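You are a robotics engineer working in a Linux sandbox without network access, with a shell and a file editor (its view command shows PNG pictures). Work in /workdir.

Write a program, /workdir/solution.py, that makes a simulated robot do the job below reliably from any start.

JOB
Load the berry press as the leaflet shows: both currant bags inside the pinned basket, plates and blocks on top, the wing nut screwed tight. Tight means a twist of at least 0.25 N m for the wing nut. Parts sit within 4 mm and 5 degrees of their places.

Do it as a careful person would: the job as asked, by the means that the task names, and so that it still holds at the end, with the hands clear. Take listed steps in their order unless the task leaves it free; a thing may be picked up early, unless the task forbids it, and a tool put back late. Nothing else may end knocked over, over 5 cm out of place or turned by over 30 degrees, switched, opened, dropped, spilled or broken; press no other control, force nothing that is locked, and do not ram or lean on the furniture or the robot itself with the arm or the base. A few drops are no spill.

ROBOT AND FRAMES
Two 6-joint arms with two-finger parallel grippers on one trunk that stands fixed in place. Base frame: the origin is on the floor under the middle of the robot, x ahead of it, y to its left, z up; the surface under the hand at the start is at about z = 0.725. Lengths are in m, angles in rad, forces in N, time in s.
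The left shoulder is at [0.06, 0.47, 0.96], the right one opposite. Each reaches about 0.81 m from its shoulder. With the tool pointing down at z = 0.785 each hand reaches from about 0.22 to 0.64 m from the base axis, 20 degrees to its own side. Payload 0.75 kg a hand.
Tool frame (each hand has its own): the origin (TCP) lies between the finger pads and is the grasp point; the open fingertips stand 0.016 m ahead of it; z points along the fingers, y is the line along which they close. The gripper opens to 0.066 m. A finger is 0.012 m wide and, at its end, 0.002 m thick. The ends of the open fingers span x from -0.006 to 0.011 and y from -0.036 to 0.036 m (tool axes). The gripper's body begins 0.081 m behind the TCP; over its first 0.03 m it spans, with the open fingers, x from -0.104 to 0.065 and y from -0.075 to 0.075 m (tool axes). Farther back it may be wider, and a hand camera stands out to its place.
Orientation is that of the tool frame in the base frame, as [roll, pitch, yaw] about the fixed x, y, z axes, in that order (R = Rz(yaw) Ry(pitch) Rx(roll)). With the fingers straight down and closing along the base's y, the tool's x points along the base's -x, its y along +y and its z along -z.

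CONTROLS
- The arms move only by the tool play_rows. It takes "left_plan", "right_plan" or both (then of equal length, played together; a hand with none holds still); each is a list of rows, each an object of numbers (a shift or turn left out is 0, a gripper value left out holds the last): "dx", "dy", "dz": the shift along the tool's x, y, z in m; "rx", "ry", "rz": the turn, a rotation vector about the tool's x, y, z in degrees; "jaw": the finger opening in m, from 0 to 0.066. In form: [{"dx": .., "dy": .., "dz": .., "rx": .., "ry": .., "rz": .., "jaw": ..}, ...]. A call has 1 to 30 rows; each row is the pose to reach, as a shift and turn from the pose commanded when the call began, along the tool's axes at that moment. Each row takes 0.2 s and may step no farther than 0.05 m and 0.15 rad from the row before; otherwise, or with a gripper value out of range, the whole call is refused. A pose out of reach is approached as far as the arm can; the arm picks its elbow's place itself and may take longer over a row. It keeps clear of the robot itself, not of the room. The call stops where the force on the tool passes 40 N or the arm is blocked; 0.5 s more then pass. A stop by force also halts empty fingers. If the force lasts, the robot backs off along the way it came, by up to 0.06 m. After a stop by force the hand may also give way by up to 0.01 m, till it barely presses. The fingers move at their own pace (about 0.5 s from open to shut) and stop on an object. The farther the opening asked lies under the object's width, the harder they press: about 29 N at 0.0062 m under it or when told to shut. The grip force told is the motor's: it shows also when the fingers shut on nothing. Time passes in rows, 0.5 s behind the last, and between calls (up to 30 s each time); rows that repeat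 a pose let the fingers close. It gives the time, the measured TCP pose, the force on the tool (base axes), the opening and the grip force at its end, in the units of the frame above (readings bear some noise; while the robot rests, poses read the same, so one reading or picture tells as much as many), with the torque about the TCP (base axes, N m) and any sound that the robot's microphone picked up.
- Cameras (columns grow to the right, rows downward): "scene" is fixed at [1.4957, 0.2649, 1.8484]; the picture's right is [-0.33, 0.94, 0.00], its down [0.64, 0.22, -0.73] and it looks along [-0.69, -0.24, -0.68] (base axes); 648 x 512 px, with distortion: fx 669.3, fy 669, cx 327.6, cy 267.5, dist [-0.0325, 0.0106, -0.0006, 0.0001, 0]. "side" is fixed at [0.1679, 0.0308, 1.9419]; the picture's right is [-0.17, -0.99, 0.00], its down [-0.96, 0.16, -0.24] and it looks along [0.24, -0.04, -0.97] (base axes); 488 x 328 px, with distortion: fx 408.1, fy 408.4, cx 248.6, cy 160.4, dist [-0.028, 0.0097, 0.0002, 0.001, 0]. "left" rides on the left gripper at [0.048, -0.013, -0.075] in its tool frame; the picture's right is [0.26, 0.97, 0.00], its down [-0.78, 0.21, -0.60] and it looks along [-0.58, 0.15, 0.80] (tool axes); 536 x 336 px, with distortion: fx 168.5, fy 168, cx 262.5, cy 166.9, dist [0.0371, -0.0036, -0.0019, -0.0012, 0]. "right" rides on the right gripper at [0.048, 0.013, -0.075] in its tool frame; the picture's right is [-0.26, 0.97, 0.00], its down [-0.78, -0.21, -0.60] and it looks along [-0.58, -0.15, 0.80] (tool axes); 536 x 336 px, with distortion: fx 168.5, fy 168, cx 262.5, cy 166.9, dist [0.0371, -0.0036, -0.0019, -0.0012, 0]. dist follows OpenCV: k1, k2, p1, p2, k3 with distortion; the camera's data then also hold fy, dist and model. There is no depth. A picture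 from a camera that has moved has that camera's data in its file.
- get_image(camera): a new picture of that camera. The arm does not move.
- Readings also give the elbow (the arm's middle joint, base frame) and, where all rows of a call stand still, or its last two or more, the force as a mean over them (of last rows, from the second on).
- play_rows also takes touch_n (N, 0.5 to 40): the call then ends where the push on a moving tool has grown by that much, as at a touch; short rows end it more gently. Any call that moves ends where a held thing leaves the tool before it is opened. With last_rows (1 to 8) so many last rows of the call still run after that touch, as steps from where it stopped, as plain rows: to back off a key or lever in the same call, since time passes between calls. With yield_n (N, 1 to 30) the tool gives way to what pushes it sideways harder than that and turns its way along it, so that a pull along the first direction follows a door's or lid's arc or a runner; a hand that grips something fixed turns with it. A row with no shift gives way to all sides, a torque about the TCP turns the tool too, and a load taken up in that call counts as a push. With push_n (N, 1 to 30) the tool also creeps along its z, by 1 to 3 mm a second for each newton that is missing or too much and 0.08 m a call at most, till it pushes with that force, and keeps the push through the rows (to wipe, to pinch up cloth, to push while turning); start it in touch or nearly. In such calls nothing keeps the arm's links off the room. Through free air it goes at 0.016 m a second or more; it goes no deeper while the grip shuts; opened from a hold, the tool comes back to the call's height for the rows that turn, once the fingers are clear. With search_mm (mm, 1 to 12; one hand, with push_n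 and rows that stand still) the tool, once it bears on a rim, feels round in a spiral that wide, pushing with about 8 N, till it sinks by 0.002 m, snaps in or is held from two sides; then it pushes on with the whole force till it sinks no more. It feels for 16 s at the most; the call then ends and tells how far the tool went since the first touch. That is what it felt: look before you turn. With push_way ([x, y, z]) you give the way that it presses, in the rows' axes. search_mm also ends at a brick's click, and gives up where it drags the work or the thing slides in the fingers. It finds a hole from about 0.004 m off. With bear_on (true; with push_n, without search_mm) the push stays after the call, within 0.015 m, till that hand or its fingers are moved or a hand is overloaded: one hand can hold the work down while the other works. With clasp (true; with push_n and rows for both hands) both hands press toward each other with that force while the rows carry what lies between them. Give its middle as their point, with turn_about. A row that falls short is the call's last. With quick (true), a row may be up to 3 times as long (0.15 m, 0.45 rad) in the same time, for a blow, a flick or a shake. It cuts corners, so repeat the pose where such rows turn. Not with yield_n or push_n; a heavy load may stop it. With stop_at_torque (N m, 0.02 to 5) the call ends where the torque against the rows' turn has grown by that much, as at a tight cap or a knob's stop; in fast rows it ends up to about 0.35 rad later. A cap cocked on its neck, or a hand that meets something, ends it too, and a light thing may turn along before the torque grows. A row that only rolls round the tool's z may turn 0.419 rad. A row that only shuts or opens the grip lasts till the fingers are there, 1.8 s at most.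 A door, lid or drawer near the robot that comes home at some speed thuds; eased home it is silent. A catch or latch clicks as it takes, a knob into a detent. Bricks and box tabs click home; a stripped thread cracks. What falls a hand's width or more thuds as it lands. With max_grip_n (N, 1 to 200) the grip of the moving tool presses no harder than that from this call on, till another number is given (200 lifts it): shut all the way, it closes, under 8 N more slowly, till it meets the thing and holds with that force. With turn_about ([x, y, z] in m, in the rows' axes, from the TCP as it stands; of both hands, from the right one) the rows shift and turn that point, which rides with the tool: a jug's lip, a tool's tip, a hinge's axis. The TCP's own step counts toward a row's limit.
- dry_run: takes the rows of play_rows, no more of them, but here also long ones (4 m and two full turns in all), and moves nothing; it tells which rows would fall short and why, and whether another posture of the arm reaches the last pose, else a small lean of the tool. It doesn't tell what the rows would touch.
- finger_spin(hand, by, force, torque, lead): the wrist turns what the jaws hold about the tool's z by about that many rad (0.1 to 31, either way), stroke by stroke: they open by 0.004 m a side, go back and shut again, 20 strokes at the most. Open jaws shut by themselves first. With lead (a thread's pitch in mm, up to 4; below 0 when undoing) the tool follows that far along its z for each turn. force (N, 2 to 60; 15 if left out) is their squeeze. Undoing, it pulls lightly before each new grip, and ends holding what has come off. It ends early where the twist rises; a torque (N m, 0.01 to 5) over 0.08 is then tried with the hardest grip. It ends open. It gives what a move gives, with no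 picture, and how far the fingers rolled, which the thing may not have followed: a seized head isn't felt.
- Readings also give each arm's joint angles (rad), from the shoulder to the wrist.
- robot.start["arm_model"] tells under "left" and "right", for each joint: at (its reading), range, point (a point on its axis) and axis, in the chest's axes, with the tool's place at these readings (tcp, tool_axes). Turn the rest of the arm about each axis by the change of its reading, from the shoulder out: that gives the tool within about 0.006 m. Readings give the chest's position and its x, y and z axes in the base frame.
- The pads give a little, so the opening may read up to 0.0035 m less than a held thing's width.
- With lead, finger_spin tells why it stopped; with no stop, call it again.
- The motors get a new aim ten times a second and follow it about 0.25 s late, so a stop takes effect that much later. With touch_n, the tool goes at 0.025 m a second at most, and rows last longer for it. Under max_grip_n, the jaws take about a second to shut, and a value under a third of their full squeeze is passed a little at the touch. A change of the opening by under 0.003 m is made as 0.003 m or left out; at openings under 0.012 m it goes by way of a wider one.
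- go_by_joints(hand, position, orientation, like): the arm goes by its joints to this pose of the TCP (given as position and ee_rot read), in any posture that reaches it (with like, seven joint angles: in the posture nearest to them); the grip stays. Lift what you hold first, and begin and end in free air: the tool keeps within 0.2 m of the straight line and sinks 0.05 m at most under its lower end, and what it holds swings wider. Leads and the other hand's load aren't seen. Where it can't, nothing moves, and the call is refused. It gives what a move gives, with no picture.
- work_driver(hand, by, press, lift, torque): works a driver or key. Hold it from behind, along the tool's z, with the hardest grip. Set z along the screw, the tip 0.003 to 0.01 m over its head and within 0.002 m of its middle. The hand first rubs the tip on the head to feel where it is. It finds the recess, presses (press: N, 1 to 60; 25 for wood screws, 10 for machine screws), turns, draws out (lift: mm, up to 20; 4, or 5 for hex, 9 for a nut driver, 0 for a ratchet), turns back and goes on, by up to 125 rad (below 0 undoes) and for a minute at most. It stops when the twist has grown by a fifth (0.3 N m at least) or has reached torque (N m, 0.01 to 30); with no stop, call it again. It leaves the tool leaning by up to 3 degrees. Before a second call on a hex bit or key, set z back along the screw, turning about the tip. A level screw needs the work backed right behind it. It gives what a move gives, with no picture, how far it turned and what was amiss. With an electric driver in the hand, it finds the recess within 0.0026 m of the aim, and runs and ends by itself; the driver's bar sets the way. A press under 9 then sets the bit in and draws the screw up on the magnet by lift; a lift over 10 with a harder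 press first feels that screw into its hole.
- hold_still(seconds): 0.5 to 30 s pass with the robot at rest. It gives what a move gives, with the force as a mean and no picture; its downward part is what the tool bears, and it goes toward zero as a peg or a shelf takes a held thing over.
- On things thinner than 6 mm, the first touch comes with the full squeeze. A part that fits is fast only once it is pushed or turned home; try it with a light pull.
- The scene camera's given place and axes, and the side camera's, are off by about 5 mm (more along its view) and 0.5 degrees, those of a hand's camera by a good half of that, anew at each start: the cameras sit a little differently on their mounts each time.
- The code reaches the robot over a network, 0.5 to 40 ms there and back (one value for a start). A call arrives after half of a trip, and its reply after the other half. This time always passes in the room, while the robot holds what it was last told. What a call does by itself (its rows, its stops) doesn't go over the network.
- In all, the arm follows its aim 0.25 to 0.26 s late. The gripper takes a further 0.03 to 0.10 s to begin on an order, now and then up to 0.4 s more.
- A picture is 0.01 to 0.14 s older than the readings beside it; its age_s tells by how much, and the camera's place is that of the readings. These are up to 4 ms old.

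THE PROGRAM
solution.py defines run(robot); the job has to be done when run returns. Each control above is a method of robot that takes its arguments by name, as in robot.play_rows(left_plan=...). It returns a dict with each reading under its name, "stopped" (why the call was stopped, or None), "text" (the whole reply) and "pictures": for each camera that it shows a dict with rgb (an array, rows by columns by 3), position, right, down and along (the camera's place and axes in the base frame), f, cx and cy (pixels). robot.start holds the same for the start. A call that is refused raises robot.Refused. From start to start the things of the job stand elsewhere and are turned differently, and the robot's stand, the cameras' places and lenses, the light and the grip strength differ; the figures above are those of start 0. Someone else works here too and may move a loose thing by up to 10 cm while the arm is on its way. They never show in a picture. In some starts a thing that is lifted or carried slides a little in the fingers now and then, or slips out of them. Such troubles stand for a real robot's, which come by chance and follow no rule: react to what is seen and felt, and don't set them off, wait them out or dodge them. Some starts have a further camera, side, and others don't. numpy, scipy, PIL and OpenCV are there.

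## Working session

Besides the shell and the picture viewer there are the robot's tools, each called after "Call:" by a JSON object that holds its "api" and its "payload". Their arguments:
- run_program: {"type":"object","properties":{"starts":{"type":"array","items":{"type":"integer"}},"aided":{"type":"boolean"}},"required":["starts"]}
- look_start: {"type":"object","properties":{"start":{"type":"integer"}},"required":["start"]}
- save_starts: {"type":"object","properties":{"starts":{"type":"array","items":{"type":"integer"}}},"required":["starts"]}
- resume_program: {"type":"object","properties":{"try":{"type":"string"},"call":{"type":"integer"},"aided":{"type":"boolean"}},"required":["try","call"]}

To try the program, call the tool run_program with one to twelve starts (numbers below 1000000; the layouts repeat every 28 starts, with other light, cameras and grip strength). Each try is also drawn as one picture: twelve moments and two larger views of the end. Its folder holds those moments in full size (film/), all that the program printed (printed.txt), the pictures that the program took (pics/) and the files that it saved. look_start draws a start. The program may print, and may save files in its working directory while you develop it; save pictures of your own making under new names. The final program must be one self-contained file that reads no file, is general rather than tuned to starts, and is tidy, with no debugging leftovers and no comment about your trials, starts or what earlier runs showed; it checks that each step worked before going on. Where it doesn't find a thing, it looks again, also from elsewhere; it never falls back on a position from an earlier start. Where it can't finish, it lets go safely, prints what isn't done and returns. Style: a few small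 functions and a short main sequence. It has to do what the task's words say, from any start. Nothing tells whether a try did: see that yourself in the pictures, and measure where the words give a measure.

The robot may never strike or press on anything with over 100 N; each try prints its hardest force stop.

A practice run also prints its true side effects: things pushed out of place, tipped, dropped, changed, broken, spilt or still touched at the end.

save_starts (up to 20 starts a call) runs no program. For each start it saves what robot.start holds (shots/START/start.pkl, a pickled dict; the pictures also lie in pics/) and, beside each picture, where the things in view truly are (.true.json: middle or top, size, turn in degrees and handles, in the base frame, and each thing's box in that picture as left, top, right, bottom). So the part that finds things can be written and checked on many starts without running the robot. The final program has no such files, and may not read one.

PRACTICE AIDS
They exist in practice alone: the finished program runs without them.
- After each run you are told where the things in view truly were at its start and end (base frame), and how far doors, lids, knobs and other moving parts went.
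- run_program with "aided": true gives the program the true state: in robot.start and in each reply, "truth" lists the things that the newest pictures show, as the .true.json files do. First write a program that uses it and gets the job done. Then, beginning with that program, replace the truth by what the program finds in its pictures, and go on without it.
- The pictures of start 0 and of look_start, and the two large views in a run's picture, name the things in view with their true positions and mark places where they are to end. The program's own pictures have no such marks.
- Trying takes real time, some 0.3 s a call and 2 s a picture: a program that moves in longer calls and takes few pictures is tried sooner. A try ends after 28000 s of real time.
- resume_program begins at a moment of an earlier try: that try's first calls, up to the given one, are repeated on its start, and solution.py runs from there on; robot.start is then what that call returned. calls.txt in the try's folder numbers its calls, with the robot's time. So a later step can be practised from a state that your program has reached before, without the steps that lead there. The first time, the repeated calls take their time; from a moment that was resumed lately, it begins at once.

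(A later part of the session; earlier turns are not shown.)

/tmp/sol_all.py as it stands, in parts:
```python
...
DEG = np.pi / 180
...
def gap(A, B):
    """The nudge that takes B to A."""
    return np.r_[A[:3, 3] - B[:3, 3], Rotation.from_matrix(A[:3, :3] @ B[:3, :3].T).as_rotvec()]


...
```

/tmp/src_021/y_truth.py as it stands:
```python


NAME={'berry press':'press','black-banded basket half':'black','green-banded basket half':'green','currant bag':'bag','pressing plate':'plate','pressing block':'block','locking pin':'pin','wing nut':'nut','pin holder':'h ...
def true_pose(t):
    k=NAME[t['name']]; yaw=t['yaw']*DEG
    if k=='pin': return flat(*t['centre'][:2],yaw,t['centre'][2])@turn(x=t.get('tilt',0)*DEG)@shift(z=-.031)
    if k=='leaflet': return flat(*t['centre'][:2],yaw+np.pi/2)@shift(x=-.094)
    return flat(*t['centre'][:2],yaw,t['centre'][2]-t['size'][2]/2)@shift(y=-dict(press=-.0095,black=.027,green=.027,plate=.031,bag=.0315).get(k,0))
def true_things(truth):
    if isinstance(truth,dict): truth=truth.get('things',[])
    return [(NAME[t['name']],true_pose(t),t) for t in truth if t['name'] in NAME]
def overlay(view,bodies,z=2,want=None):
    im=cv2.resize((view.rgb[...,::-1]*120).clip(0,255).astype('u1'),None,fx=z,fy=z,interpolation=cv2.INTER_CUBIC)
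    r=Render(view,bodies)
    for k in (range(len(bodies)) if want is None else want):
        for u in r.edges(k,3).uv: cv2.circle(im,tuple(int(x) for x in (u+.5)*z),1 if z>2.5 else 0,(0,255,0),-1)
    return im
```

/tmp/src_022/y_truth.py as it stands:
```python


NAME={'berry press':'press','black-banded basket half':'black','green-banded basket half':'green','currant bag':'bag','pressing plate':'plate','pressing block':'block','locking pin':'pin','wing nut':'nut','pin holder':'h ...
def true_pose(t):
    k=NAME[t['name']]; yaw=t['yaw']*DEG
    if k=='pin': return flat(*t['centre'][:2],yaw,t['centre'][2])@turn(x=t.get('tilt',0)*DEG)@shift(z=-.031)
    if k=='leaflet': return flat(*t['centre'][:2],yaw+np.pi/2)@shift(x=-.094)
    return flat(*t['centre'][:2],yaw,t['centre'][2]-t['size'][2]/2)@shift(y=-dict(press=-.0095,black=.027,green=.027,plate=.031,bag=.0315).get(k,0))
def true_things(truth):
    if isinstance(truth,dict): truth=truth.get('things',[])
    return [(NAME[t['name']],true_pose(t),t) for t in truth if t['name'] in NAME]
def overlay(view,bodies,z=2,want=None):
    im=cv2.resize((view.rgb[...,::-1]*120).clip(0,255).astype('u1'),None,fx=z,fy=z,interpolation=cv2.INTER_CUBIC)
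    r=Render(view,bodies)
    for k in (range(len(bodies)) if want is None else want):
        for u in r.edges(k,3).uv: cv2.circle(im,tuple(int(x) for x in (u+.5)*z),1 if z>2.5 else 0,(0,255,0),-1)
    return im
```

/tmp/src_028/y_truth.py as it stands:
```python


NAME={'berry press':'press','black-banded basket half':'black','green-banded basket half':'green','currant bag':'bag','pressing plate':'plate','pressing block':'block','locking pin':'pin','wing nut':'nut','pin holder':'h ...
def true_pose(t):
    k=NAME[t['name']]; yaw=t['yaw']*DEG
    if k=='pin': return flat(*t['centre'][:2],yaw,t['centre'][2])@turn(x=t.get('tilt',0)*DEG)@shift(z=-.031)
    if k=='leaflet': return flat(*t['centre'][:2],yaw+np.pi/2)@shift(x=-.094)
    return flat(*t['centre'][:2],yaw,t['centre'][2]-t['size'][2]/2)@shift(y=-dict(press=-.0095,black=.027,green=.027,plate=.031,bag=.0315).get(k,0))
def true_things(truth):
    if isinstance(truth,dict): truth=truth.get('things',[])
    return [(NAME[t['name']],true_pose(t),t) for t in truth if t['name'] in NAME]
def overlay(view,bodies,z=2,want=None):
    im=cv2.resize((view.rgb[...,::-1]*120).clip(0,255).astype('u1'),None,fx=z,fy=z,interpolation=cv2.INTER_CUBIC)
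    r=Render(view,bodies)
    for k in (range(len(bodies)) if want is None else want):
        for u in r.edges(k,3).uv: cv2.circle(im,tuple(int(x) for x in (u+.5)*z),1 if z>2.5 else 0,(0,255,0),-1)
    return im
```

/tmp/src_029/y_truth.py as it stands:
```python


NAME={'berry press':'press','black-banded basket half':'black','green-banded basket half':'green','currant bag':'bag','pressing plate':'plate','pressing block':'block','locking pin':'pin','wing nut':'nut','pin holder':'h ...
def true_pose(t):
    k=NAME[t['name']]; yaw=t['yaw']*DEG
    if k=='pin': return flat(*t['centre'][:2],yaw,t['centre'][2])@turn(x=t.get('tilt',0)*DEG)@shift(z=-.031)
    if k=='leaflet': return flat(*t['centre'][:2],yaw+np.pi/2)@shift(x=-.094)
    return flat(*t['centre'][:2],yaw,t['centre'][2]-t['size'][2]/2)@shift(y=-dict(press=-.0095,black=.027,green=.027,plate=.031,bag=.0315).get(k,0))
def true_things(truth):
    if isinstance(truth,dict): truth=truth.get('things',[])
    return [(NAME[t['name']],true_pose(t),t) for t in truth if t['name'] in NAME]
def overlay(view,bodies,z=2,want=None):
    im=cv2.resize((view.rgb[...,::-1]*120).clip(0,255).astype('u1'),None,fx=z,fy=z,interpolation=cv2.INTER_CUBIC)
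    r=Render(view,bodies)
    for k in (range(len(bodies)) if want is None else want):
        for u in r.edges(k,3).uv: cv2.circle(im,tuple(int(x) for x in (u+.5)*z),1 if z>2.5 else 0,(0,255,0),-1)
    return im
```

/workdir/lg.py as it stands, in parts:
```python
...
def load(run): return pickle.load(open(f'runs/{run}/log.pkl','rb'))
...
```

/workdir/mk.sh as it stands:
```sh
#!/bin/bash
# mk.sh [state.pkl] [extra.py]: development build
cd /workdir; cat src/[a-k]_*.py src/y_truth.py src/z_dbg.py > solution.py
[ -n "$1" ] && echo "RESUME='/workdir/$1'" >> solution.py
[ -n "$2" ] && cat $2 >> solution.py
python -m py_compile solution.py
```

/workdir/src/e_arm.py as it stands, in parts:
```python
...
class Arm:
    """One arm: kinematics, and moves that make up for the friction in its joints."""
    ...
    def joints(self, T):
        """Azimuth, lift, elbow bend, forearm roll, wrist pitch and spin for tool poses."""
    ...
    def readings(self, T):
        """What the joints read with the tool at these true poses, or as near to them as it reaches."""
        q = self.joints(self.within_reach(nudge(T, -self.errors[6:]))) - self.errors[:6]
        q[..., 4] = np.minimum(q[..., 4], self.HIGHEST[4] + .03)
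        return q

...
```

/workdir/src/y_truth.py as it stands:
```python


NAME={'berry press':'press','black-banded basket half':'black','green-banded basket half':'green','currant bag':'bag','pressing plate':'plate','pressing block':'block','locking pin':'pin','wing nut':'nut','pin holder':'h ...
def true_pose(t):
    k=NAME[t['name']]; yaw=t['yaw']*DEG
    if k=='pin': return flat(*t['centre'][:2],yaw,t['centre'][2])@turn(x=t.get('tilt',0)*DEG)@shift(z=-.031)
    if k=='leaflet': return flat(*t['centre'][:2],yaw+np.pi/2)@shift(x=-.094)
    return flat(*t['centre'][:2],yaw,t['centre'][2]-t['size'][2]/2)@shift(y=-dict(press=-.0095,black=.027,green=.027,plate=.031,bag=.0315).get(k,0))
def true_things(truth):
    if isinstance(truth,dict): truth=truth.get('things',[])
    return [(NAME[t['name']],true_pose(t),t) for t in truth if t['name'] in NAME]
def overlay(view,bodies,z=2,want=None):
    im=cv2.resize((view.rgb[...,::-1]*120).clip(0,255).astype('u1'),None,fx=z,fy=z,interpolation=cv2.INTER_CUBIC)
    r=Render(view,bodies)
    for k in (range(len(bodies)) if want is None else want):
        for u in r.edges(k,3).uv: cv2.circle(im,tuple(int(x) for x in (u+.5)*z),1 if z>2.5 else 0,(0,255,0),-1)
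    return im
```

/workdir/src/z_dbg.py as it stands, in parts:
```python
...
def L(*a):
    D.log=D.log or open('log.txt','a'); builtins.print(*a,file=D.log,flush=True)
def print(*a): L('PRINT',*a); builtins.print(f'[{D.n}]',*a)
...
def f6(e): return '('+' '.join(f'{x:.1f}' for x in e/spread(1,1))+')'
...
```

Call:
{"api": "run_program", "payload": {"starts": [238,239,240,241,242,243,244,245,246,247,248,249]}}

```text
start 238: the program ran to its end; ended at 1770 s after 1148 calls; force stops 0; side effects: none; picture: runs/033_start238/film.png
truly, at the start (base frame, m): berry press middle [0.562, 0.017, 0.812], turned -90.0 degrees; black-banded basket half middle [0.586, 0.233, 0.775], turned 159.0 degrees; green-banded basket half middle [0.38, 0.243, 0.775], turned 47.0 degrees; currant bag middle [0.573, -0.212, 0.761], turned -72.0 degrees; pressing plate middle [0.411, -0.372, 0.742], turned -73.0 degrees; pressing block middle [0.371, -0.042, 0.737], turned -76.0 degrees; locking pin middle [0.608, 0.419, 0.733], turned 64.0 degrees; currant bag middle [0.716, -0.399, 0.761], turned 48.0 degrees; pressing plate middle [0.578, -0.395, 0.742], turned -60.0 degrees; pressing block middle [0.467, -0.199, 0.737], turned 147.0 degrees; locking pin middle [0.595, 0.369, 0.733], turned 85.0 degrees; wing nut middle [0.37, 0.427, 0.745], turned 64.0 degrees; pin holder middle [0.49, 0.385, 0.742], turned 0.0 degrees
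truly, at the end (base frame, m): berry press middle [0.393, 0.002, 0.812], turned -74.0 degrees; black-banded basket half middle [0.431, 0.013, 0.809], turned -74.0 degrees; green-banded basket half middle [0.375, -0.004, 0.809], turned 106.0 degrees; currant bag middle [0.434, 0.015, 0.795], turned -72.0 degrees; pressing plate middle [0.371, -0.005, 0.848], turned 106.0 degrees; pressing block middle [0.396, 0.024, 0.871], turned -73.0 degrees; locking pin middle [0.424, -0.069, 0.848], turned 102.0 degrees; currant bag middle [0.373, -0.004, 0.795], turned 106.0 degrees; pressing plate middle [0.434, 0.014, 0.848], turned -75.0 degrees; pressing block middle [0.409, -0.015, 0.871], turned 107.0 degrees; locking pin middle [0.382, 0.079, 0.848], turned 21.0 degrees; wing nut middle [0.402, 0.005, 0.902], turned 107.0 degrees; pin holder middle [0.49, 0.385, 0.742], turned 0.0 degrees
The bag sits badly and is taken again.

start 239: the program ran to its end; ended at 1687 s after 1107 calls; force stops 0; side effects: none; picture: runs/033_start239/film.png
truly, at the start (base frame, m): berry press middle [0.58, -0.087, 0.812], turned 10.0 degrees; black-banded basket half middle [0.683, 0.161, 0.775], turned -5.0 degrees; green-banded basket half middle [0.476, 0.146, 0.775], turned 60.0 degrees; currant bag middle [0.593, -0.318, 0.761], turned -121.0 degrees; pressing plate middle [0.447, -0.489, 0.742], turned -57.0 degrees; pressing block middle [0.414, -0.308, 0.737], turned -14.0 degrees; locking pin middle [0.588, 0.388, 0.733], turned -111.0 degrees; currant bag middle [0.5, -0.293, 0.761], turned -96.0 degrees; pressing plate middle [0.726, -0.448, 0.742], turned -80.0 degrees; pressing block middle [0.638, -0.502, 0.737], turned 145.0 degrees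; locking pin middle [0.434, 0.28, 0.733], turned 49.0 degrees; wing nut middle [0.682, 0.289, 0.745], turned -90.0 degrees; pin holder middle [0.54, 0.285, 0.742], turned 0.0 degrees
truly, at the end (base frame, m): berry press middle [0.458, -0.084, 0.812], turned -3.0 degrees; black-banded basket half middle [0.46, -0.046, 0.809], turned -4.0 degrees; green-banded basket half middle [0.457, -0.104, 0.809], turned 176.0 degrees; currant bag middle [0.459, -0.107, 0.795], turned 177.0 degrees; pressing plate middle [0.462, -0.043, 0.848], turned -4.0 degrees; pressing block middle [0.48, -0.075, 0.871], turned 177.0 degrees; locking pin middle [0.382, -0.07, 0.848], turned 79.0 degrees; currant bag middle [0.462, -0.041, 0.795], turned -5.0 degrees; pressing plate middle [0.458, -0.108, 0.848], turned 176.0 degrees; pressing block middle [0.439, -0.074, 0.871], turned 178.0 degrees; locking pin middle [0.535, -0.08, 0.848], turned 17.0 degrees; wing nut middle [0.459, -0.075, 0.902], turned -101.0 degrees; pin holder middle [0.542, 0.286, 0.742], turned 0.0 degrees
Trying again: the fingers did not get round the pin
Trying again: the plate is not where it was
Trying again: the plate has turned between the fingers

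start 240: the program ran to its end; ended at 1848 s after 1151 calls; force stops 0; side effects: none; picture: runs/033_start240/film.png
truly, at the start (base frame, m): berry press middle [0.564, 0.034, 0.812], turned -92.0 degrees; black-banded basket half middle [0.624, 0.284, 0.775], turned -103.0 degrees; green-banded basket half middle [0.42, 0.309, 0.775], turned 150.0 degrees; currant bag middle [0.599, -0.182, 0.761], turned 71.0 degrees; pressing plate middle [0.612, -0.312, 0.742], turned 7.0 degrees; pressing block middle [0.403, 0.058, 0.737], turned 161.0 degrees; locking pin middle [0.412, 0.183, 0.733], turned 3.0 degrees; currant bag middle [0.434, -0.151, 0.761], turned 76.0 degrees; pressing plate middle [0.457, -0.326, 0.742], turned -111.0 degrees; pressing block middle [0.333, -0.244, 0.737], turned -114.0 degrees; locking pin middle [0.687, 0.328, 0.733], turned 7.0 degrees; wing nut middle [0.544, 0.505, 0.745], turned -106.0 degrees; pin holder middle [0.44, 0.435, 0.742], turned 0.0 degrees
truly, at the end (base frame, m): berry press middle [0.409, 0.025, 0.812], turned -82.0 degrees; black-banded basket half middle [0.447, 0.03, 0.809], turned -82.0 degrees; green-banded basket half middle [0.389, 0.022, 0.809], turned 98.0 degrees; currant bag middle [0.451, 0.03, 0.795], turned -82.0 degrees; pressing plate middle [0.449, 0.032, 0.848], turned -82.0 degrees; pressing block middle [0.414, 0.047, 0.871], turned 100.0 degrees; locking pin middle [0.408, 0.102, 0.848], turned -19.0 degrees; currant bag middle [0.386, 0.02, 0.795], turned 100.0 degrees; pressing plate middle [0.385, 0.021, 0.848], turned 98.0 degrees; pressing block middle [0.421, 0.007, 0.871], turned 99.0 degrees; locking pin middle [0.429, -0.05, 0.848], turned 66.0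 degrees; wing nut middle [0.419, 0.027, 0.902], turned 142.0 degrees; pin holder middle [0.44, 0.435, 0.742], turned 0.0 degrees

start 241: the program ran to its end; ended at 1800 s after 1144 calls; force stops 0; side effects: none; picture: runs/033_start241/film.png
truly, at the start (base frame, m): berry press middle [0.401, -0.1, 0.812], turned -90.0 degrees; black-banded basket half middle [0.426, 0.116, 0.775], turned -135.0 degrees; green-banded basket half middle [0.509, 0.375, 0.775], turned -89.0 degrees; currant bag middle [0.272, -0.329, 0.761], turned 39.0 degrees; pressing plate middle [0.563, -0.437, 0.742], turned -141.0 degrees; pressing block middle [0.225, -0.109, 0.737], turned -35.0 degrees; locking pin middle [0.252, 0.264, 0.733], turned -38.0 degrees; currant bag middle [0.453, -0.3, 0.761], turned -167.0 degrees; pressing plate middle [0.371, -0.474, 0.742], turned -150.0 degrees; pressing block middle [0.235, -0.488, 0.737], turned 43.0 degrees; locking pin middle [0.4, 0.368, 0.733], turned 168.0 degrees; wing nut middle [0.652, 0.211, 0.745], turned 96.0 degrees; pin holder middle [0.34, 0.285, 0.742], turned 0.0 degrees; leaflet middle [0.686, -0.103, 0.858], turned -92.0 degrees
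truly, at the end (base frame, m): berry press middle [0.361, -0.04, 0.812], turned -92.0 degrees; black-banded basket half middle [0.4, -0.041, 0.809], turned -92.0 degrees; green-banded basket half middle [0.343, -0.039, 0.809], turned 88.0 degrees; currant bag middle [0.404, -0.042, 0.795], turned -92.0 degrees; pressing plate middle [0.338, -0.039, 0.848], turned 88.0 degrees; pressing block middle [0.369, -0.019, 0.871], turned -91.0 degrees; locking pin middle [0.369, -0.117, 0.848], turned 110.0 degrees; currant bag middle [0.339, -0.042, 0.795], turned 89.0 degrees; pressing plate middle [0.404, -0.041, 0.848], turned -92.0 degrees; pressing block middle [0.369, -0.062, 0.871], turned -92.0 degrees; locking pin middle [0.374, 0.036, 0.848], turned -13.0 degrees; wing nut middle [0.371, -0.041, 0.902], turned 7.0 degrees; pin holder middle [0.34, 0.285, 0.742], turned 0.0 degrees
Trying again: the left arm was stopped: stopped in row 5 (left hand): the held thing left the tool; the commanded pose is now the measured one

start 242: the program ran to its end; ended at 1138 s after 526 calls; force stops 0; side effects: none; picture: runs/033_start242/film.png
truly, at the start (base frame, m): berry press middle [0.488, -0.092, 0.812], turned -101.0 degrees; black-banded basket half middle [0.556, 0.358, 0.775], turned 102.0 degrees; green-banded basket half middle [0.422, 0.138, 0.775], turned 8.0 degrees; currant bag middle [0.516, -0.3, 0.761], turned 7.0 degrees; pressing plate middle [0.745, -0.404, 0.742], turned 143.0 degrees; pressing block middle [0.297, -0.239, 0.737], turned 18.0 degrees; locking pin middle [0.58, 0.141, 0.733], turned 37.0 degrees; currant bag middle [0.301, -0.072, 0.761], turned -95.0 degrees; pressing plate middle [0.587, -0.422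, 0.742], turned 117.0 degrees; pressing block middle [0.373, -0.4, 0.737], turned -125.0 degrees; locking pin middle [0.332, 0.292, 0.733], turned -19.0 degrees; wing nut middle [0.265, 0.175, 0.745], turned -46.0 degrees; pin holder middle [0.391, 0.285, 0.742], turned 1.0 degrees; leaflet middle [0.775, -0.072, 0.858], turned -79.0 degrees
truly, at the end (base frame, m): berry press middle [0.385, -0.012, 0.812], turned -103.0 degrees; black-banded basket half middle [0.422, -0.019, 0.809], turned -103.0 degrees; green-banded basket half middle [0.366, -0.007, 0.809], turned 77.0 degrees; currant bag middle [0.425, -0.02, 0.795], turned -103.0 degrees; pressing plate middle [0.745, -0.404, 0.742], turned 143.0 degrees; pressing block middle [0.297, -0.239, 0.737], turned 18.0 degrees; locking pin middle [0.411, 0.062, 0.848], turned 11.0 degrees; currant bag middle [0.361, -0.007, 0.795], turned 78.0 degrees; pressing plate middle [0.364, -0.007, 0.848], turned 77.0 degrees; pressing block middle [0.373, -0.4, 0.737], turned -125.0 degrees; locking pin middle [0.377, -0.087, 0.848], turned 43.0 degrees; wing nut middle [0.265, 0.175, 0.745], turned -46.0 degrees; pin holder middle [0.392, 0.285, 0.742], turned 1.0 degrees
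Trying again: the fingers did not get round the plate
Trying again: the fingers did not get round the plate
Trying again: the fingers did not get round the plate
Trying again: the fingers did not get round the plate
Trying again: the fingers did not get round the plate
Trying again: the fingers did not get round the plate
Trying again: the fingers did not get round the plate
Not done: the fingers did not get round the plate. Still to go in: plate, block, block, nut. Nut tight: False.

start 243: the program ran to its end; ended at 1796 s after 1105 calls; force stops 0; side effects: none; picture: runs/033_start243/film.png
truly, at the start (base frame, m): berry press middle [0.558, 0.007, 0.812], turned -84.0 degrees; black-banded basket half middle [0.547, 0.259, 0.775], turned -90.0 degrees; green-banded basket half middle [0.38, 0.299, 0.775], turned -1.0 degrees; currant bag middle [0.485, -0.196, 0.761], turned -151.0 degrees; pressing plate middle [0.635, -0.39, 0.742], turned 40.0 degrees; pressing block middle [0.354, 0.048, 0.737], turned -160.0 degrees; locking pin middle [0.679, 0.354, 0.733], turned -90.0 degrees; currant bag middle [0.306, -0.05, 0.761], turned 161.0 degrees; pressing plate middle [0.37, -0.352, 0.742], turned 121.0 degrees; pressing block middle [0.336, -0.177, 0.737], turned -33.0 degrees; locking pin middle [0.432, 0.2, 0.733], turned -64.0 degrees; wing nut middle [0.697, 0.482, 0.745], turned -82.0 degrees; pin holder middle [0.44, 0.385, 0.742], turned 0.0 degrees
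truly, at the end (base frame, m): berry press middle [0.374, -0.003, 0.812], turned -93.0 degrees; black-banded basket half middle [0.411, -0.006, 0.809], turned -93.0 degrees; green-banded basket half middle [0.354, -0.002, 0.809], turned 87.0 degrees; currant bag middle [0.415, -0.004, 0.795], turned -93.0 degrees; pressing plate middle [0.352, -0.001, 0.848], turned 86.0 degrees; pressing block middle [0.382, -0.024, 0.871], turned 87.0 degrees; locking pin middle [0.387, 0.073, 0.848], turned 106.0 degrees; currant bag middle [0.349, -0.001, 0.795], turned 86.0 degrees; pressing plate middle [0.414, -0.004, 0.848], turned -93.0 degrees; pressing block middle [0.382, 0.019, 0.871], turned -92.0 degrees; locking pin middle [0.378, -0.08, 0.848], turned 50.0 degrees; wing nut middle [0.383, -0.003, 0.902], turned 174.0 degrees; pin holder middle [0.44, 0.385, 0.742], turned 0.0 degrees

start 244: the program ran to its end; ended at 1644 s after 1044 calls; force stops 0; side effects: none; picture: runs/033_start244/film.png
truly, at the start (base frame, m): berry press middle [0.496, -0.006, 0.812], turned -96.0 degrees; black-banded basket half middle [0.405, 0.199, 0.775], turned 149.0 degrees; green-banded basket half middle [0.457, 0.514, 0.775], turned 150.0 degrees; currant bag middle [0.567, -0.235, 0.761], turned -133.0 degrees; pressing plate middle [0.578, -0.425, 0.742], turned 58.0 degrees; pressing block middle [0.316, -0.194, 0.737], turned -145.0 degrees; locking pin middle [0.272, 0.207, 0.733], turned -159.0 degrees; currant bag middle [0.441, -0.177, 0.761], turned 26.0 degrees; pressing plate middle [0.434, -0.377, 0.742], turned 80.0 degrees; pressing block middle [0.398, -0.271, 0.737], turned -101.0 degrees; locking pin middle [0.603, 0.169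, 0.733], turned -70.0 degrees; wing nut middle [0.636, 0.388, 0.745], turned -63.0 degrees; pin holder middle [0.39, 0.385, 0.742], turned 0.0 degrees
truly, at the end (base frame, m): berry press middle [0.379, -0.01, 0.812], turned -103.0 degrees; black-banded basket half middle [0.417, -0.018, 0.809], turned -104.0 degrees; green-banded basket half middle [0.361, -0.004, 0.809], turned 77.0 degrees; currant bag middle [0.421, -0.018, 0.795], turned -103.0 degrees; pressing plate middle [0.359, -0.003, 0.848], turned 76.0 degrees; pressing block middle [0.384, -0.032, 0.871], turned -103.0 degrees; locking pin middle [0.371, -0.086, 0.848], turned 61.0 degrees; currant bag middle [0.357, -0.004, 0.795], turned 78.0 degrees; pressing plate middle [0.42, -0.018, 0.848], turned -104.0 degrees; pressing block middle [0.393, 0.011, 0.871], turned 78.0 degrees; locking pin middle [0.407, 0.064, 0.848], turned -24.0 degrees; wing nut middle [0.389, -0.012, 0.902], turned -114.0 degrees; pin holder middle [0.39, 0.385, 0.742], turned 0.0 degrees
Trying again: the pin is not where it was

start 245: the program ran to its end; ended at 1733 s after 1128 calls; force stops 0; side effects: none; picture: runs/033_start245/film.png
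truly, at the start (base frame, m): berry press middle [0.397, -0.037, 0.812], turned -88.0 degrees; black-banded basket half middle [0.25, 0.188, 0.775], turned 82.0 degrees; green-banded basket half middle [0.436, 0.196, 0.775], turned -9.0 degrees; currant bag middle [0.548, -0.389, 0.761], turned -88.0 degrees; pressing plate middle [0.377, -0.217, 0.742], turned -52.0 degrees; pressing block middle [0.251, -0.197, 0.737], turned 145.0 degrees; locking pin middle [0.359, 0.119, 0.733], turned -90.0 degrees; currant bag middle [0.353, -0.343, 0.761], turned -159.0 degrees; pressing plate middle [0.29, -0.469, 0.742], turned 75.0 degrees; pressing block middle [0.444, -0.366, 0.737], turned -180.0 degrees; locking pin middle [0.317, 0.316, 0.754], turned -155.0 degrees; wing nut middle [0.493, 0.332, 0.745], turned -118.0 degrees; leaflet middle [0.679, -0.08, 0.858], turned -80.0 degrees; pin holder middle [0.278, 0.356, 0.742], turned -23.0 degrees
truly, at the end (base frame, m): berry press middle [0.397, -0.037, 0.812], turned -88.0 degrees; black-banded basket half middle [0.436, -0.035, 0.809], turned -88.0 degrees; green-banded basket half middle [0.378, -0.038, 0.809], turned 92.0 degrees; currant bag middle [0.376, -0.038, 0.795], turned 93.0 degrees; pressing plate middle [0.44, -0.035, 0.848], turned -90.0 degrees; pressing block middle [0.408, -0.056, 0.871], turned 92.0 degrees; locking pin middle [0.409, -0.113, 0.848], turned 85.0 degrees; currant bag middle [0.44, -0.034, 0.795], turned -88.0 degrees; pressing plate middle [0.377, -0.037, 0.848], turned 92.0 degrees; pressing block middle [0.407, -0.015, 0.871], turned 94.0 degrees; locking pin middle [0.404, 0.041, 0.848], turned 126.0 degrees; wing nut middle [0.407, -0.036, 0.902], turned -149.0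 degrees; pin holder middle [0.278, 0.356, 0.742], turned -23.0 degrees
Trying again: the left arm was stopped: stopped in row 5 (left hand): the held thing left the tool; the commanded pose is now the measured one
Trying again: the right arm was stopped: stopped in row 13 (right hand): the held thing left the tool; the commanded pose is now the measured one

start 246: the program ran to its end; ended at 1692 s after 1081 calls; force stops 0; side effects: none; picture: runs/033_start246/film.png
truly, at the start (base frame, m): berry press middle [0.434, -0.092, 0.812], turned -87.0 degrees; black-banded basket half middle [0.535, 0.141, 0.775], turned -88.0 degrees; green-banded basket half middle [0.426, 0.131, 0.775], turned 89.0 degrees; currant bag middle [0.534, -0.309, 0.761], turned -94.0 degrees; pressing plate middle [0.661, -0.463, 0.742], turned -167.0 degrees; pressing block middle [0.32, -0.298, 0.737], turned -16.0 degrees; locking pin middle [0.264, 0.093, 0.733], turned -6.0 degrees; currant bag middle [0.441, -0.294, 0.761], turned 53.0 degrees; pressing plate middle [0.452, -0.486, 0.742], turned 74.0 degrees; pressing block middle [0.632, -0.305, 0.737], turned 64.0 degrees; locking pin middle [0.296, 0.19, 0.733], turned -4.0 degrees; wing nut middle [0.607, 0.315, 0.745], turned 166.0 degrees; pin holder middle [0.39, 0.285, 0.742], turned 0.0 degrees
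truly, at the end (base frame, m): berry press middle [0.367, -0.048, 0.812], turned -90.0 degrees; black-banded basket half middle [0.405, -0.048, 0.809], turned -90.0 degrees; green-banded basket half middle [0.347, -0.047, 0.809], turned 90.0 degrees; currant bag middle [0.345, -0.049, 0.795], turned 89.0 degrees; pressing plate middle [0.344, -0.048, 0.848], turned 90.0 degrees; pressing block middle [0.375, -0.027, 0.871], turned 91.0 degrees; locking pin middle [0.376, -0.125, 0.848], turned 85.0 degrees; currant bag middle [0.41, -0.049, 0.795], turned -90.0 degrees; pressing plate middle [0.408, -0.048, 0.848], turned -90.0 degrees; pressing block middle [0.378, -0.07, 0.871], turned -90.0 degrees; locking pin middle [0.376, 0.029, 0.848], turned 5.0 degrees; wing nut middle [0.377, -0.048, 0.902], turned 75.0 degrees; pin holder middle [0.39, 0.285, 0.742], turned 0.0 degrees
Trying again: the bag is not where it was
Trying again: the right arm was stopped: stopped in row 5 (right hand): the held thing left the tool; the commanded pose is now the measured one

start 247: the program ran to its end; ended at 1679 s after 1097 calls; force stops 0; side effects: none; picture: runs/033_start247/film.png
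truly, at the start (base frame, m): berry press middle [0.471, -0.009, 0.812], turned -87.0 degrees; black-banded basket half middle [0.591, 0.241, 0.775], turned -76.0 degrees; green-banded basket half middle [0.345, 0.218, 0.775], turned 145.0 degrees; currant bag middle [0.691, -0.283, 0.761], turned 41.0 degrees; pressing plate middle [0.513, -0.381, 0.742], turned 13.0 degrees; pressing block middle [0.281, -0.09, 0.737], turned 157.0 degrees; locking pin middle [0.29, 0.367, 0.733], turned 129.0 degrees; currant bag middle [0.442, -0.21, 0.761], turned 81.0 degrees; pressing plate middle [0.56, -0.227, 0.742], turned 175.0 degrees; pressing block middle [0.332, -0.353, 0.737], turned -109.0 degrees; locking pin middle [0.71, 0.356, 0.733], turned -75.0 degrees; wing nut middle [0.505, 0.397, 0.745], turned -95.0 degrees; pin holder middle [0.39, 0.385, 0.742], turned 0.0 degrees
truly, at the end (base frame, m): berry press middle [0.4, 0.026, 0.812], turned -81.0 degrees; black-banded basket half middle [0.437, 0.031, 0.809], turned -81.0 degrees; green-banded basket half middle [0.382, 0.022, 0.809], turned 99.0 degrees; currant bag middle [0.441, 0.033, 0.795], turned -81.0 degrees; pressing plate middle [0.378, 0.022, 0.848], turned 98.0 degrees; pressing block middle [0.405, 0.047, 0.871], turned -79.0 degrees; locking pin middle [0.421, -0.05, 0.848], turned 63.0 degrees; currant bag middle [0.379, 0.021, 0.795], turned 99.0 degrees; pressing plate middle [0.44, 0.033, 0.848], turned -80.0 degrees; pressing block middle [0.41, 0.008, 0.871], turned 100.0 degrees; locking pin middle [0.397, 0.102, 0.848], turned 0.0 degrees; wing nut middle [0.409, 0.027, 0.902], turned -147.0 degrees; pin holder middle [0.39, 0.385, 0.742], turned 0.0 degrees
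Trying again: the block is not where it was

start 248: the program ran to its end; ended at 1755 s after 1090 calls; force stops 0; side effects: none; picture: runs/033_start248/film.png
truly, at the start (base frame, m): berry press middle [0.484, 0.034, 0.812], turned -91.0 degrees; black-banded basket half middle [0.66, 0.369, 0.775], turned 100.0 degrees; green-banded basket half middle [0.48, 0.205, 0.775], turned -176.0 degrees; currant bag middle [0.555, -0.227, 0.761], turned 92.0 degrees; pressing plate middle [0.588, -0.392, 0.742], turned -59.0 degrees; pressing block middle [0.417, -0.445, 0.737], turned 103.0 degrees; locking pin middle [0.348, 0.459, 0.733], turned -79.0 degrees; currant bag middle [0.415, -0.187, 0.761], turned 158.0 degrees; pressing plate middle [0.281, -0.128, 0.742], turned 164.0 degrees; pressing block middle [0.326, -0.36, 0.737], turned 127.0 degrees; locking pin middle [0.344, 0.247, 0.733], turned -79.0 degrees; wing nut middle [0.507, 0.38, 0.745], turned -92.0 degrees; pin holder middle [0.39, 0.385, 0.742], turned 0.0 degrees; leaflet middle [0.713, -0.047, 0.858], turned -90.0 degrees
truly, at the end (base frame, m): berry press middle [0.387, -0.008, 0.812], turned -100.0 degrees; black-banded basket half middle [0.425, -0.014, 0.809], turned -100.0 degrees; green-banded basket half middle [0.368, -0.004, 0.809], turned 80.0 degrees; currant bag middle [0.364, -0.004, 0.795], turned 80.0 degrees; pressing plate middle [0.366, -0.003, 0.848], turned 80.0 degrees; pressing block middle [0.398, 0.012, 0.871], turned -100.0 degrees; locking pin middle [0.384, -0.085, 0.848], turned 76.0 degrees; currant bag middle [0.429, -0.013, 0.795], turned -99.0 degrees; pressing plate middle [0.428, -0.015, 0.848], turned -100.0 degrees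; pressing block middle [0.395, -0.031, 0.871], turned -101.0 degrees; locking pin middle [0.41, 0.067, 0.848], turned 17.0 degrees; wing nut middle [0.396, -0.009, 0.902], turned 73.0 degrees; pin holder middle [0.39, 0.385, 0.742], turned 0.0 degrees

start 249: the program ran to its end; ended at 1617 s after 1056 calls; force stops 0; side effects: none; picture: runs/033_start249/film.png
truly, at the start (base frame, m): berry press middle [0.424, 0.011, 0.812], turned -90.0 degrees; black-banded basket half middle [0.536, 0.242, 0.775], turned 79.0 degrees; green-banded basket half middle [0.341, 0.218, 0.775], turned -20.0 degrees; currant bag middle [0.679, -0.322, 0.761], turned -168.0 degrees; pressing plate middle [0.576, -0.259, 0.742], turned 95.0 degrees; pressing block middle [0.39, -0.156, 0.737], turned 116.0 degrees; locking pin middle [0.291, 0.336, 0.733], turned 66.0 degrees; currant bag middle [0.452, -0.269, 0.761], turned -92.0 degrees; pressing plate middle [0.35, -0.366, 0.742], turned 169.0 degrees; pressing block middle [0.295, -0.15, 0.737], turned -178.0 degrees; locking pin middle [0.386, 0.323, 0.733], turned -94.0 degrees; wing nut middle [0.548, 0.407, 0.745], turned -134.0 degrees; pin holder middle [0.39, 0.385, 0.742], turned 0.0 degrees
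truly, at the end (base frame, m): berry press middle [0.379, 0.009, 0.812], turned -86.0 degrees; black-banded basket half middle [0.417, 0.01, 0.809], turned -86.0 degrees; green-banded basket half middle [0.36, 0.006, 0.809], turned 94.0 degrees; currant bag middle [0.357, 0.008, 0.795], turned 94.0 degrees; pressing plate middle [0.357, 0.007, 0.848], turned 93.0 degrees; pressing block middle [0.391, -0.011, 0.871], turned 94.0 degrees; locking pin middle [0.383, 0.085, 0.848], turned 5.0 degrees; currant bag middle [0.421, 0.012, 0.795], turned -88.0 degrees; pressing plate middle [0.421, 0.011, 0.848], turned -87.0 degrees; pressing block middle [0.387, 0.03, 0.871], turned 94.0 degrees; locking pin middle [0.393, -0.068, 0.848], turned 87.0 degrees; wing nut middle [0.389, 0.009, 0.902], turned 74.0 degrees; pin holder middle [0.39, 0.385, 0.742], turned 0.0 degrees
Trying again: the green is not where it was
```

View /workdir/runs/033_start242/film.png

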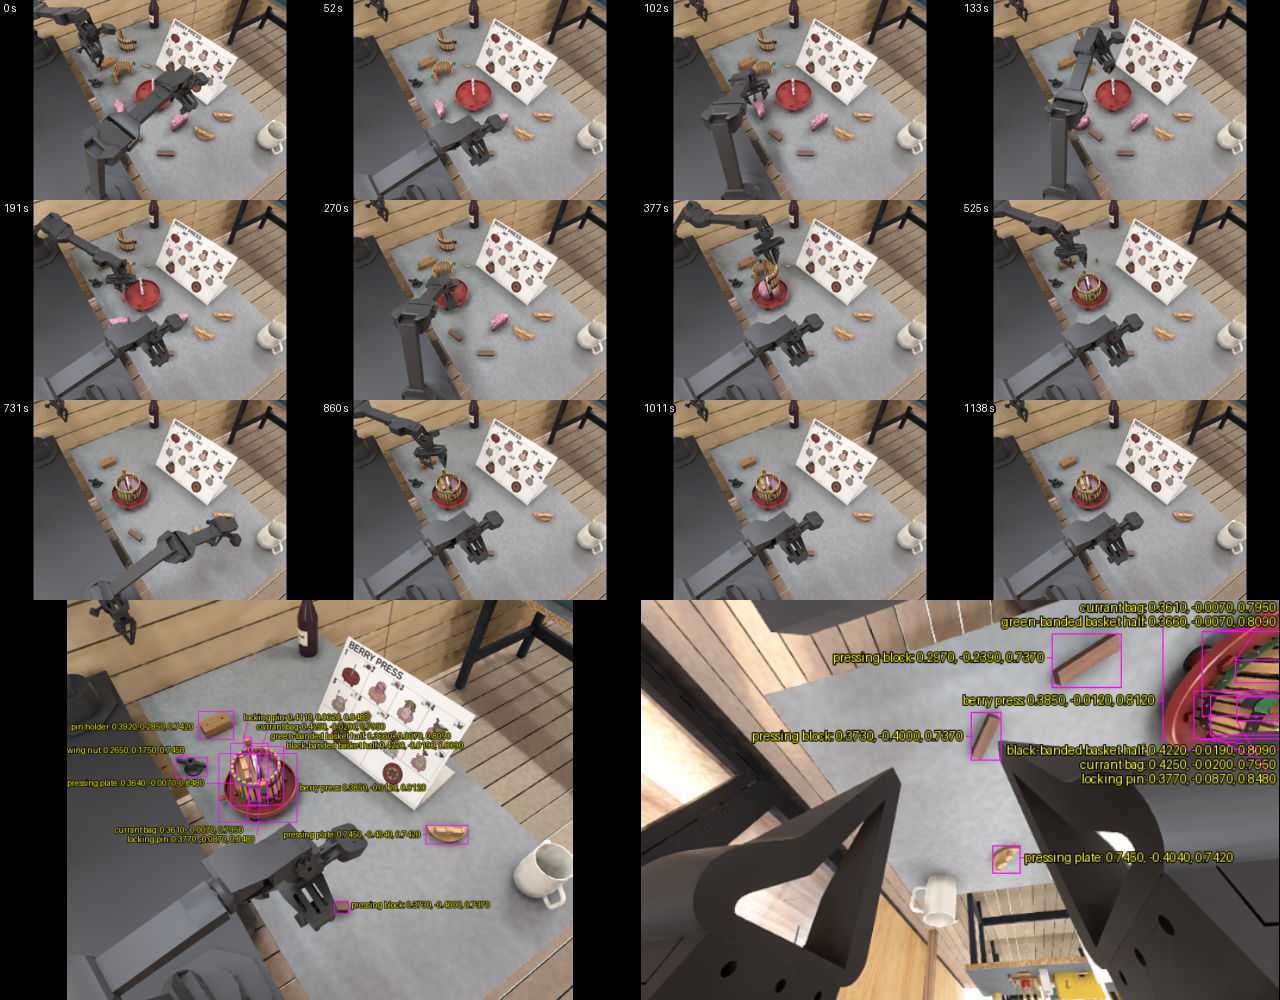

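```bash
cd /workdir; cp solution.py backup/final_033.py; ls runs/033_start242; ls runs/033_start242/pics | tail -5; tail -30 runs/033_start242/calls.txt | cut -c1-250
```

```text
calls.txt
film
film.png
pics
printed.txt
solution.py
569_right.png
571_right.json
571_right.png
573_right.json
573_right.png
497 1057.5 s play_rows
498 1063.8 s play_rows
499 1063.8 s get_image
500 1071.9 s play_rows
501 1073.5 s play_rows
502 1073.5 s get_image
503 1075.2 s play_rows
504 1075.2 s get_image
505 1076.6 s play_rows
506 1078.0 s play_rows
507 1079.7 s play_rows
508 1086.5 s play_rows
509 1087.8 s play_rows
510 1094.3 s play_rows
511 1094.3 s get_image
512 1100.9 s play_rows
513 1100.9 s get_image
514 1108.5 s play_rows
515 1114.8 s play_rows
516 1114.8 s get_image
517 1121.3 s play_rows
518 1121.3 s get_image
519 1123.0 s play_rows
520 1123.0 s get_image
521 1124.4 s play_rows
522 1125.8 s play_rows
523 1127.5 s play_rows
524 1134.0 s play_rows
525 1136.1 s play_rows
526 1138.2 s play_rows
```

```bash
cd /workdir; python - <<'E'
import glob,json,numpy as np,cv2
fs=sorted(glob.glob('runs/033_start242/pics/*.png'))[-24:]
ims=[]
for f in fs:
    j=json.load(open(f[:-3]+'json')); print(f[-14:],np.round(j['position'],3),np.round(j['along'],2))
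for f in fs[-12:]:
    im=cv2.imread(f); cv2.putText(im,f[-14:-4],(5,20),0,.6,(0,255,255),2); ims.append(im)
cv2.imwrite('v/a.png',np.vstack([np.hstack(ims[i:i+3]) for i in range(0,12,3)]))
E
```

```text
s/499_left.png [ 0.337 -0.013  1.036] [ 0.51  0.41 -0.76]
/502_right.png [ 0.627 -0.385  0.96 ] [ 0.82 -0.17 -0.54]
/504_right.png [ 0.657 -0.318  0.836] [ 0.68 -0.69 -0.22]
/506_right.png [ 0.661 -0.316  0.814] [ 0.69 -0.69 -0.21]
s/512_left.png [0.337 0.03  1.036] [ 0.61 -0.38 -0.69]
s/514_left.png [ 0.337 -0.014  1.035] [ 0.51  0.41 -0.76]
/518_right.png [ 0.628 -0.385  0.961] [ 0.82 -0.17 -0.54]
/521_right.png [ 0.693 -0.372  0.894] [ 0.14  0.04 -0.99]
/523_right.png [ 0.696 -0.371  0.871] [ 0.16  0.06 -0.98]
s/530_left.png [0.336 0.031 1.036] [ 0.61 -0.38 -0.69]
s/532_left.png [ 0.335 -0.015  1.035] [ 0.51  0.41 -0.76]
/536_right.png [ 0.629 -0.384  0.96 ] [ 0.82 -0.17 -0.54]
/538_right.png [ 0.67  -0.34   0.843] [ 0.76 -0.61 -0.23]
/540_right.png [ 0.669 -0.34   0.81 ] [ 0.76 -0.61 -0.24]
s/546_left.png [0.335 0.031 1.038] [ 0.61 -0.38 -0.69]
s/548_left.png [ 0.337 -0.014  1.035] [ 0.51  0.41 -0.76]
/551_right.png [ 0.627 -0.385  0.958] [ 0.82 -0.17 -0.55]
/555_right.png [ 0.708 -0.381  0.898] [ 0.24  0.01 -0.97]
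/557_right.png [ 0.708 -0.381  0.867] [ 0.23  0.01 -0.97]
s/564_left.png [0.336 0.03  1.036] [ 0.61 -0.38 -0.69]
s/566_left.png [ 0.337 -0.014  1.035] [ 0.5   0.41 -0.76]
/569_right.png [ 0.627 -0.385  0.959] [ 0.82 -0.17 -0.54]
/571_right.png [ 0.653 -0.313  0.837] [ 0.68 -0.7  -0.22]
/573_right.png [ 0.655 -0.312  0.81 ] [ 0.69 -0.69 -0.22]
```

View /workdir/v/a.png

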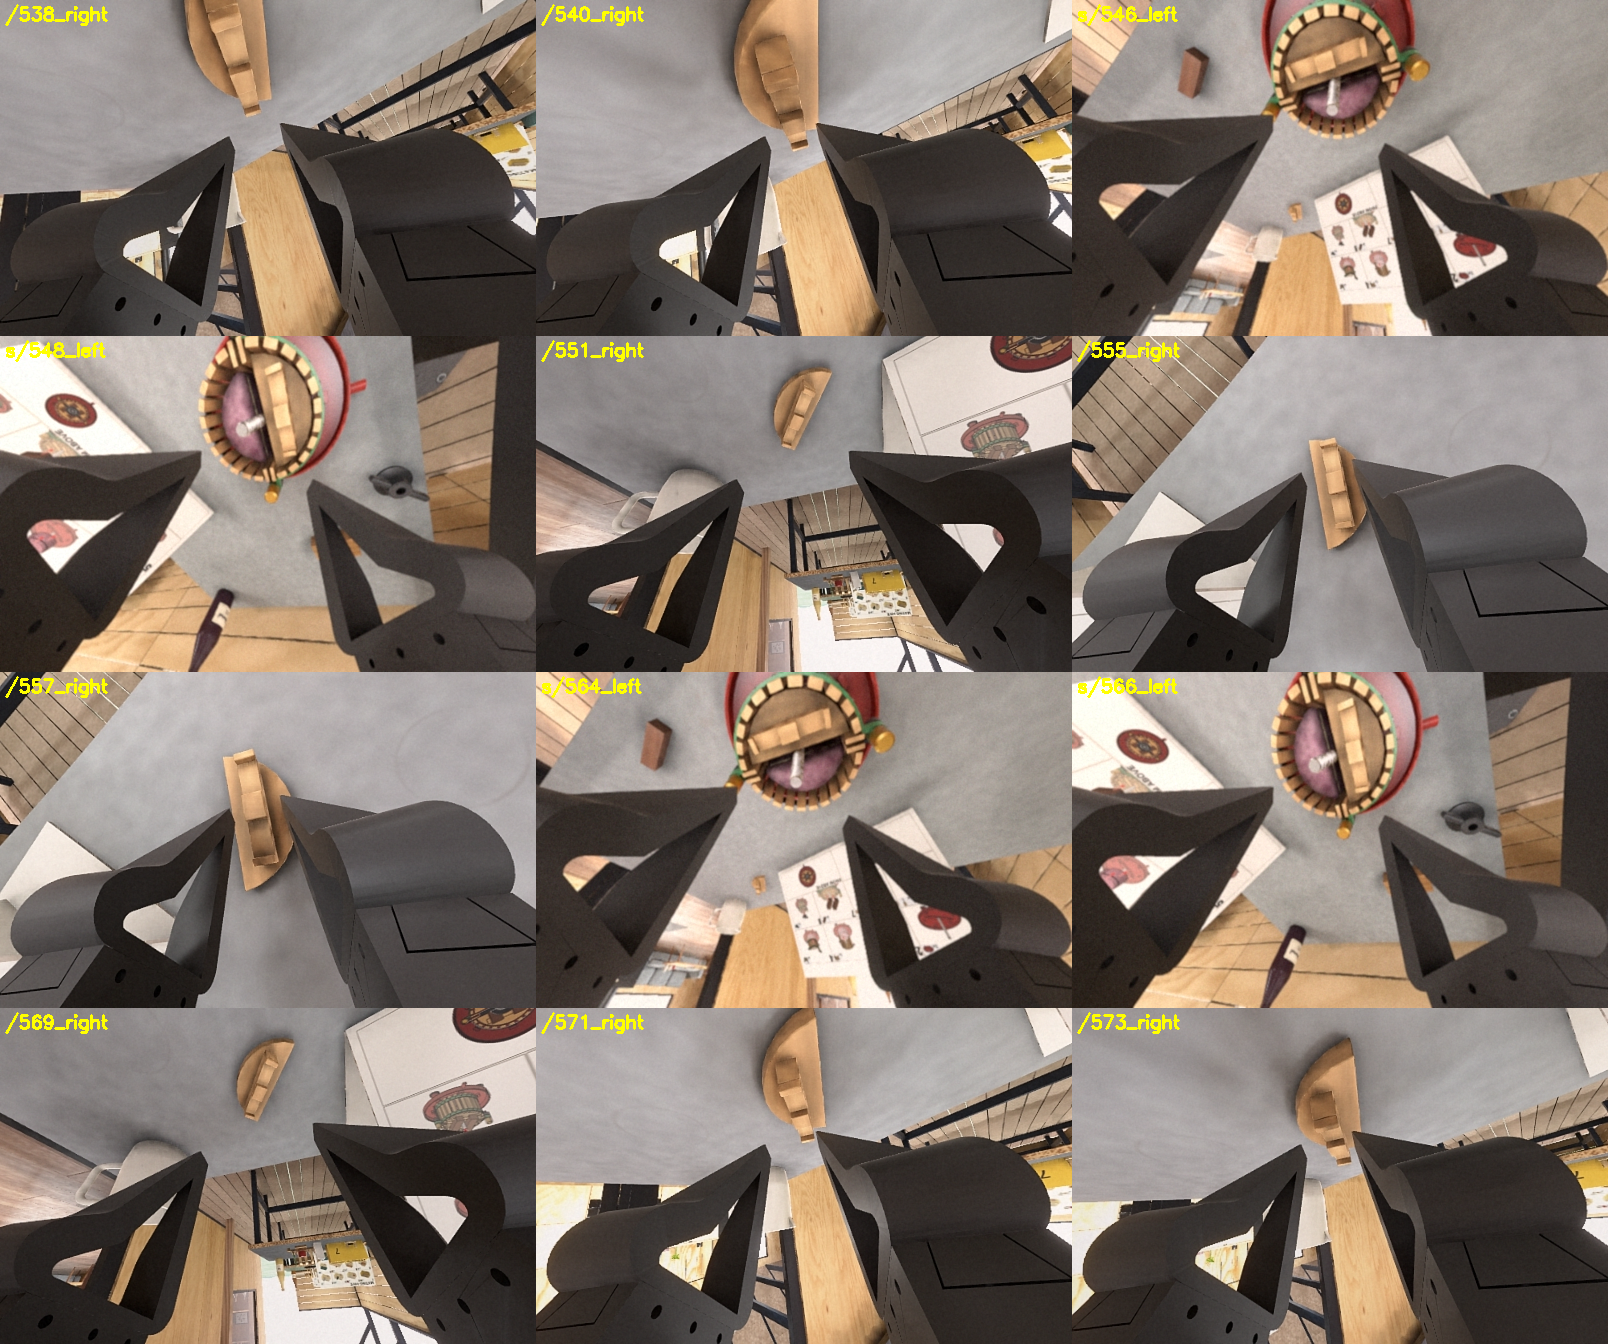

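```bash
cd /workdir; rm -rf runs/033*/pics runs/032*/dbg runs/032*/*.pkl; cat > dev/x_take.py <<'E'

_line=Arm.line
def line(self,goal,pace=0.02,free=True):
    _line(self,goal,pace,free)
    if not free and not self.load:
        q=self.joints(self.read)
        L('   line miss',f6(gap(self.true,goal)),'q',np.round(q,3),'want-q',np.round((self.readings(goal)-q)/DEG,2),'sent-q',np.round((self.joints(self.sent)-q)/DEG,2),'err',np.round(self.errors[:6]/DEG,1),f6(self.errors[6:]),'F',np.round(self.reply[self.name+'_wrist_force']))
Arm.line=line
E
./mk.sh "" dev/x_take.py; python -c "import solution"
```

```text
(no output)
```

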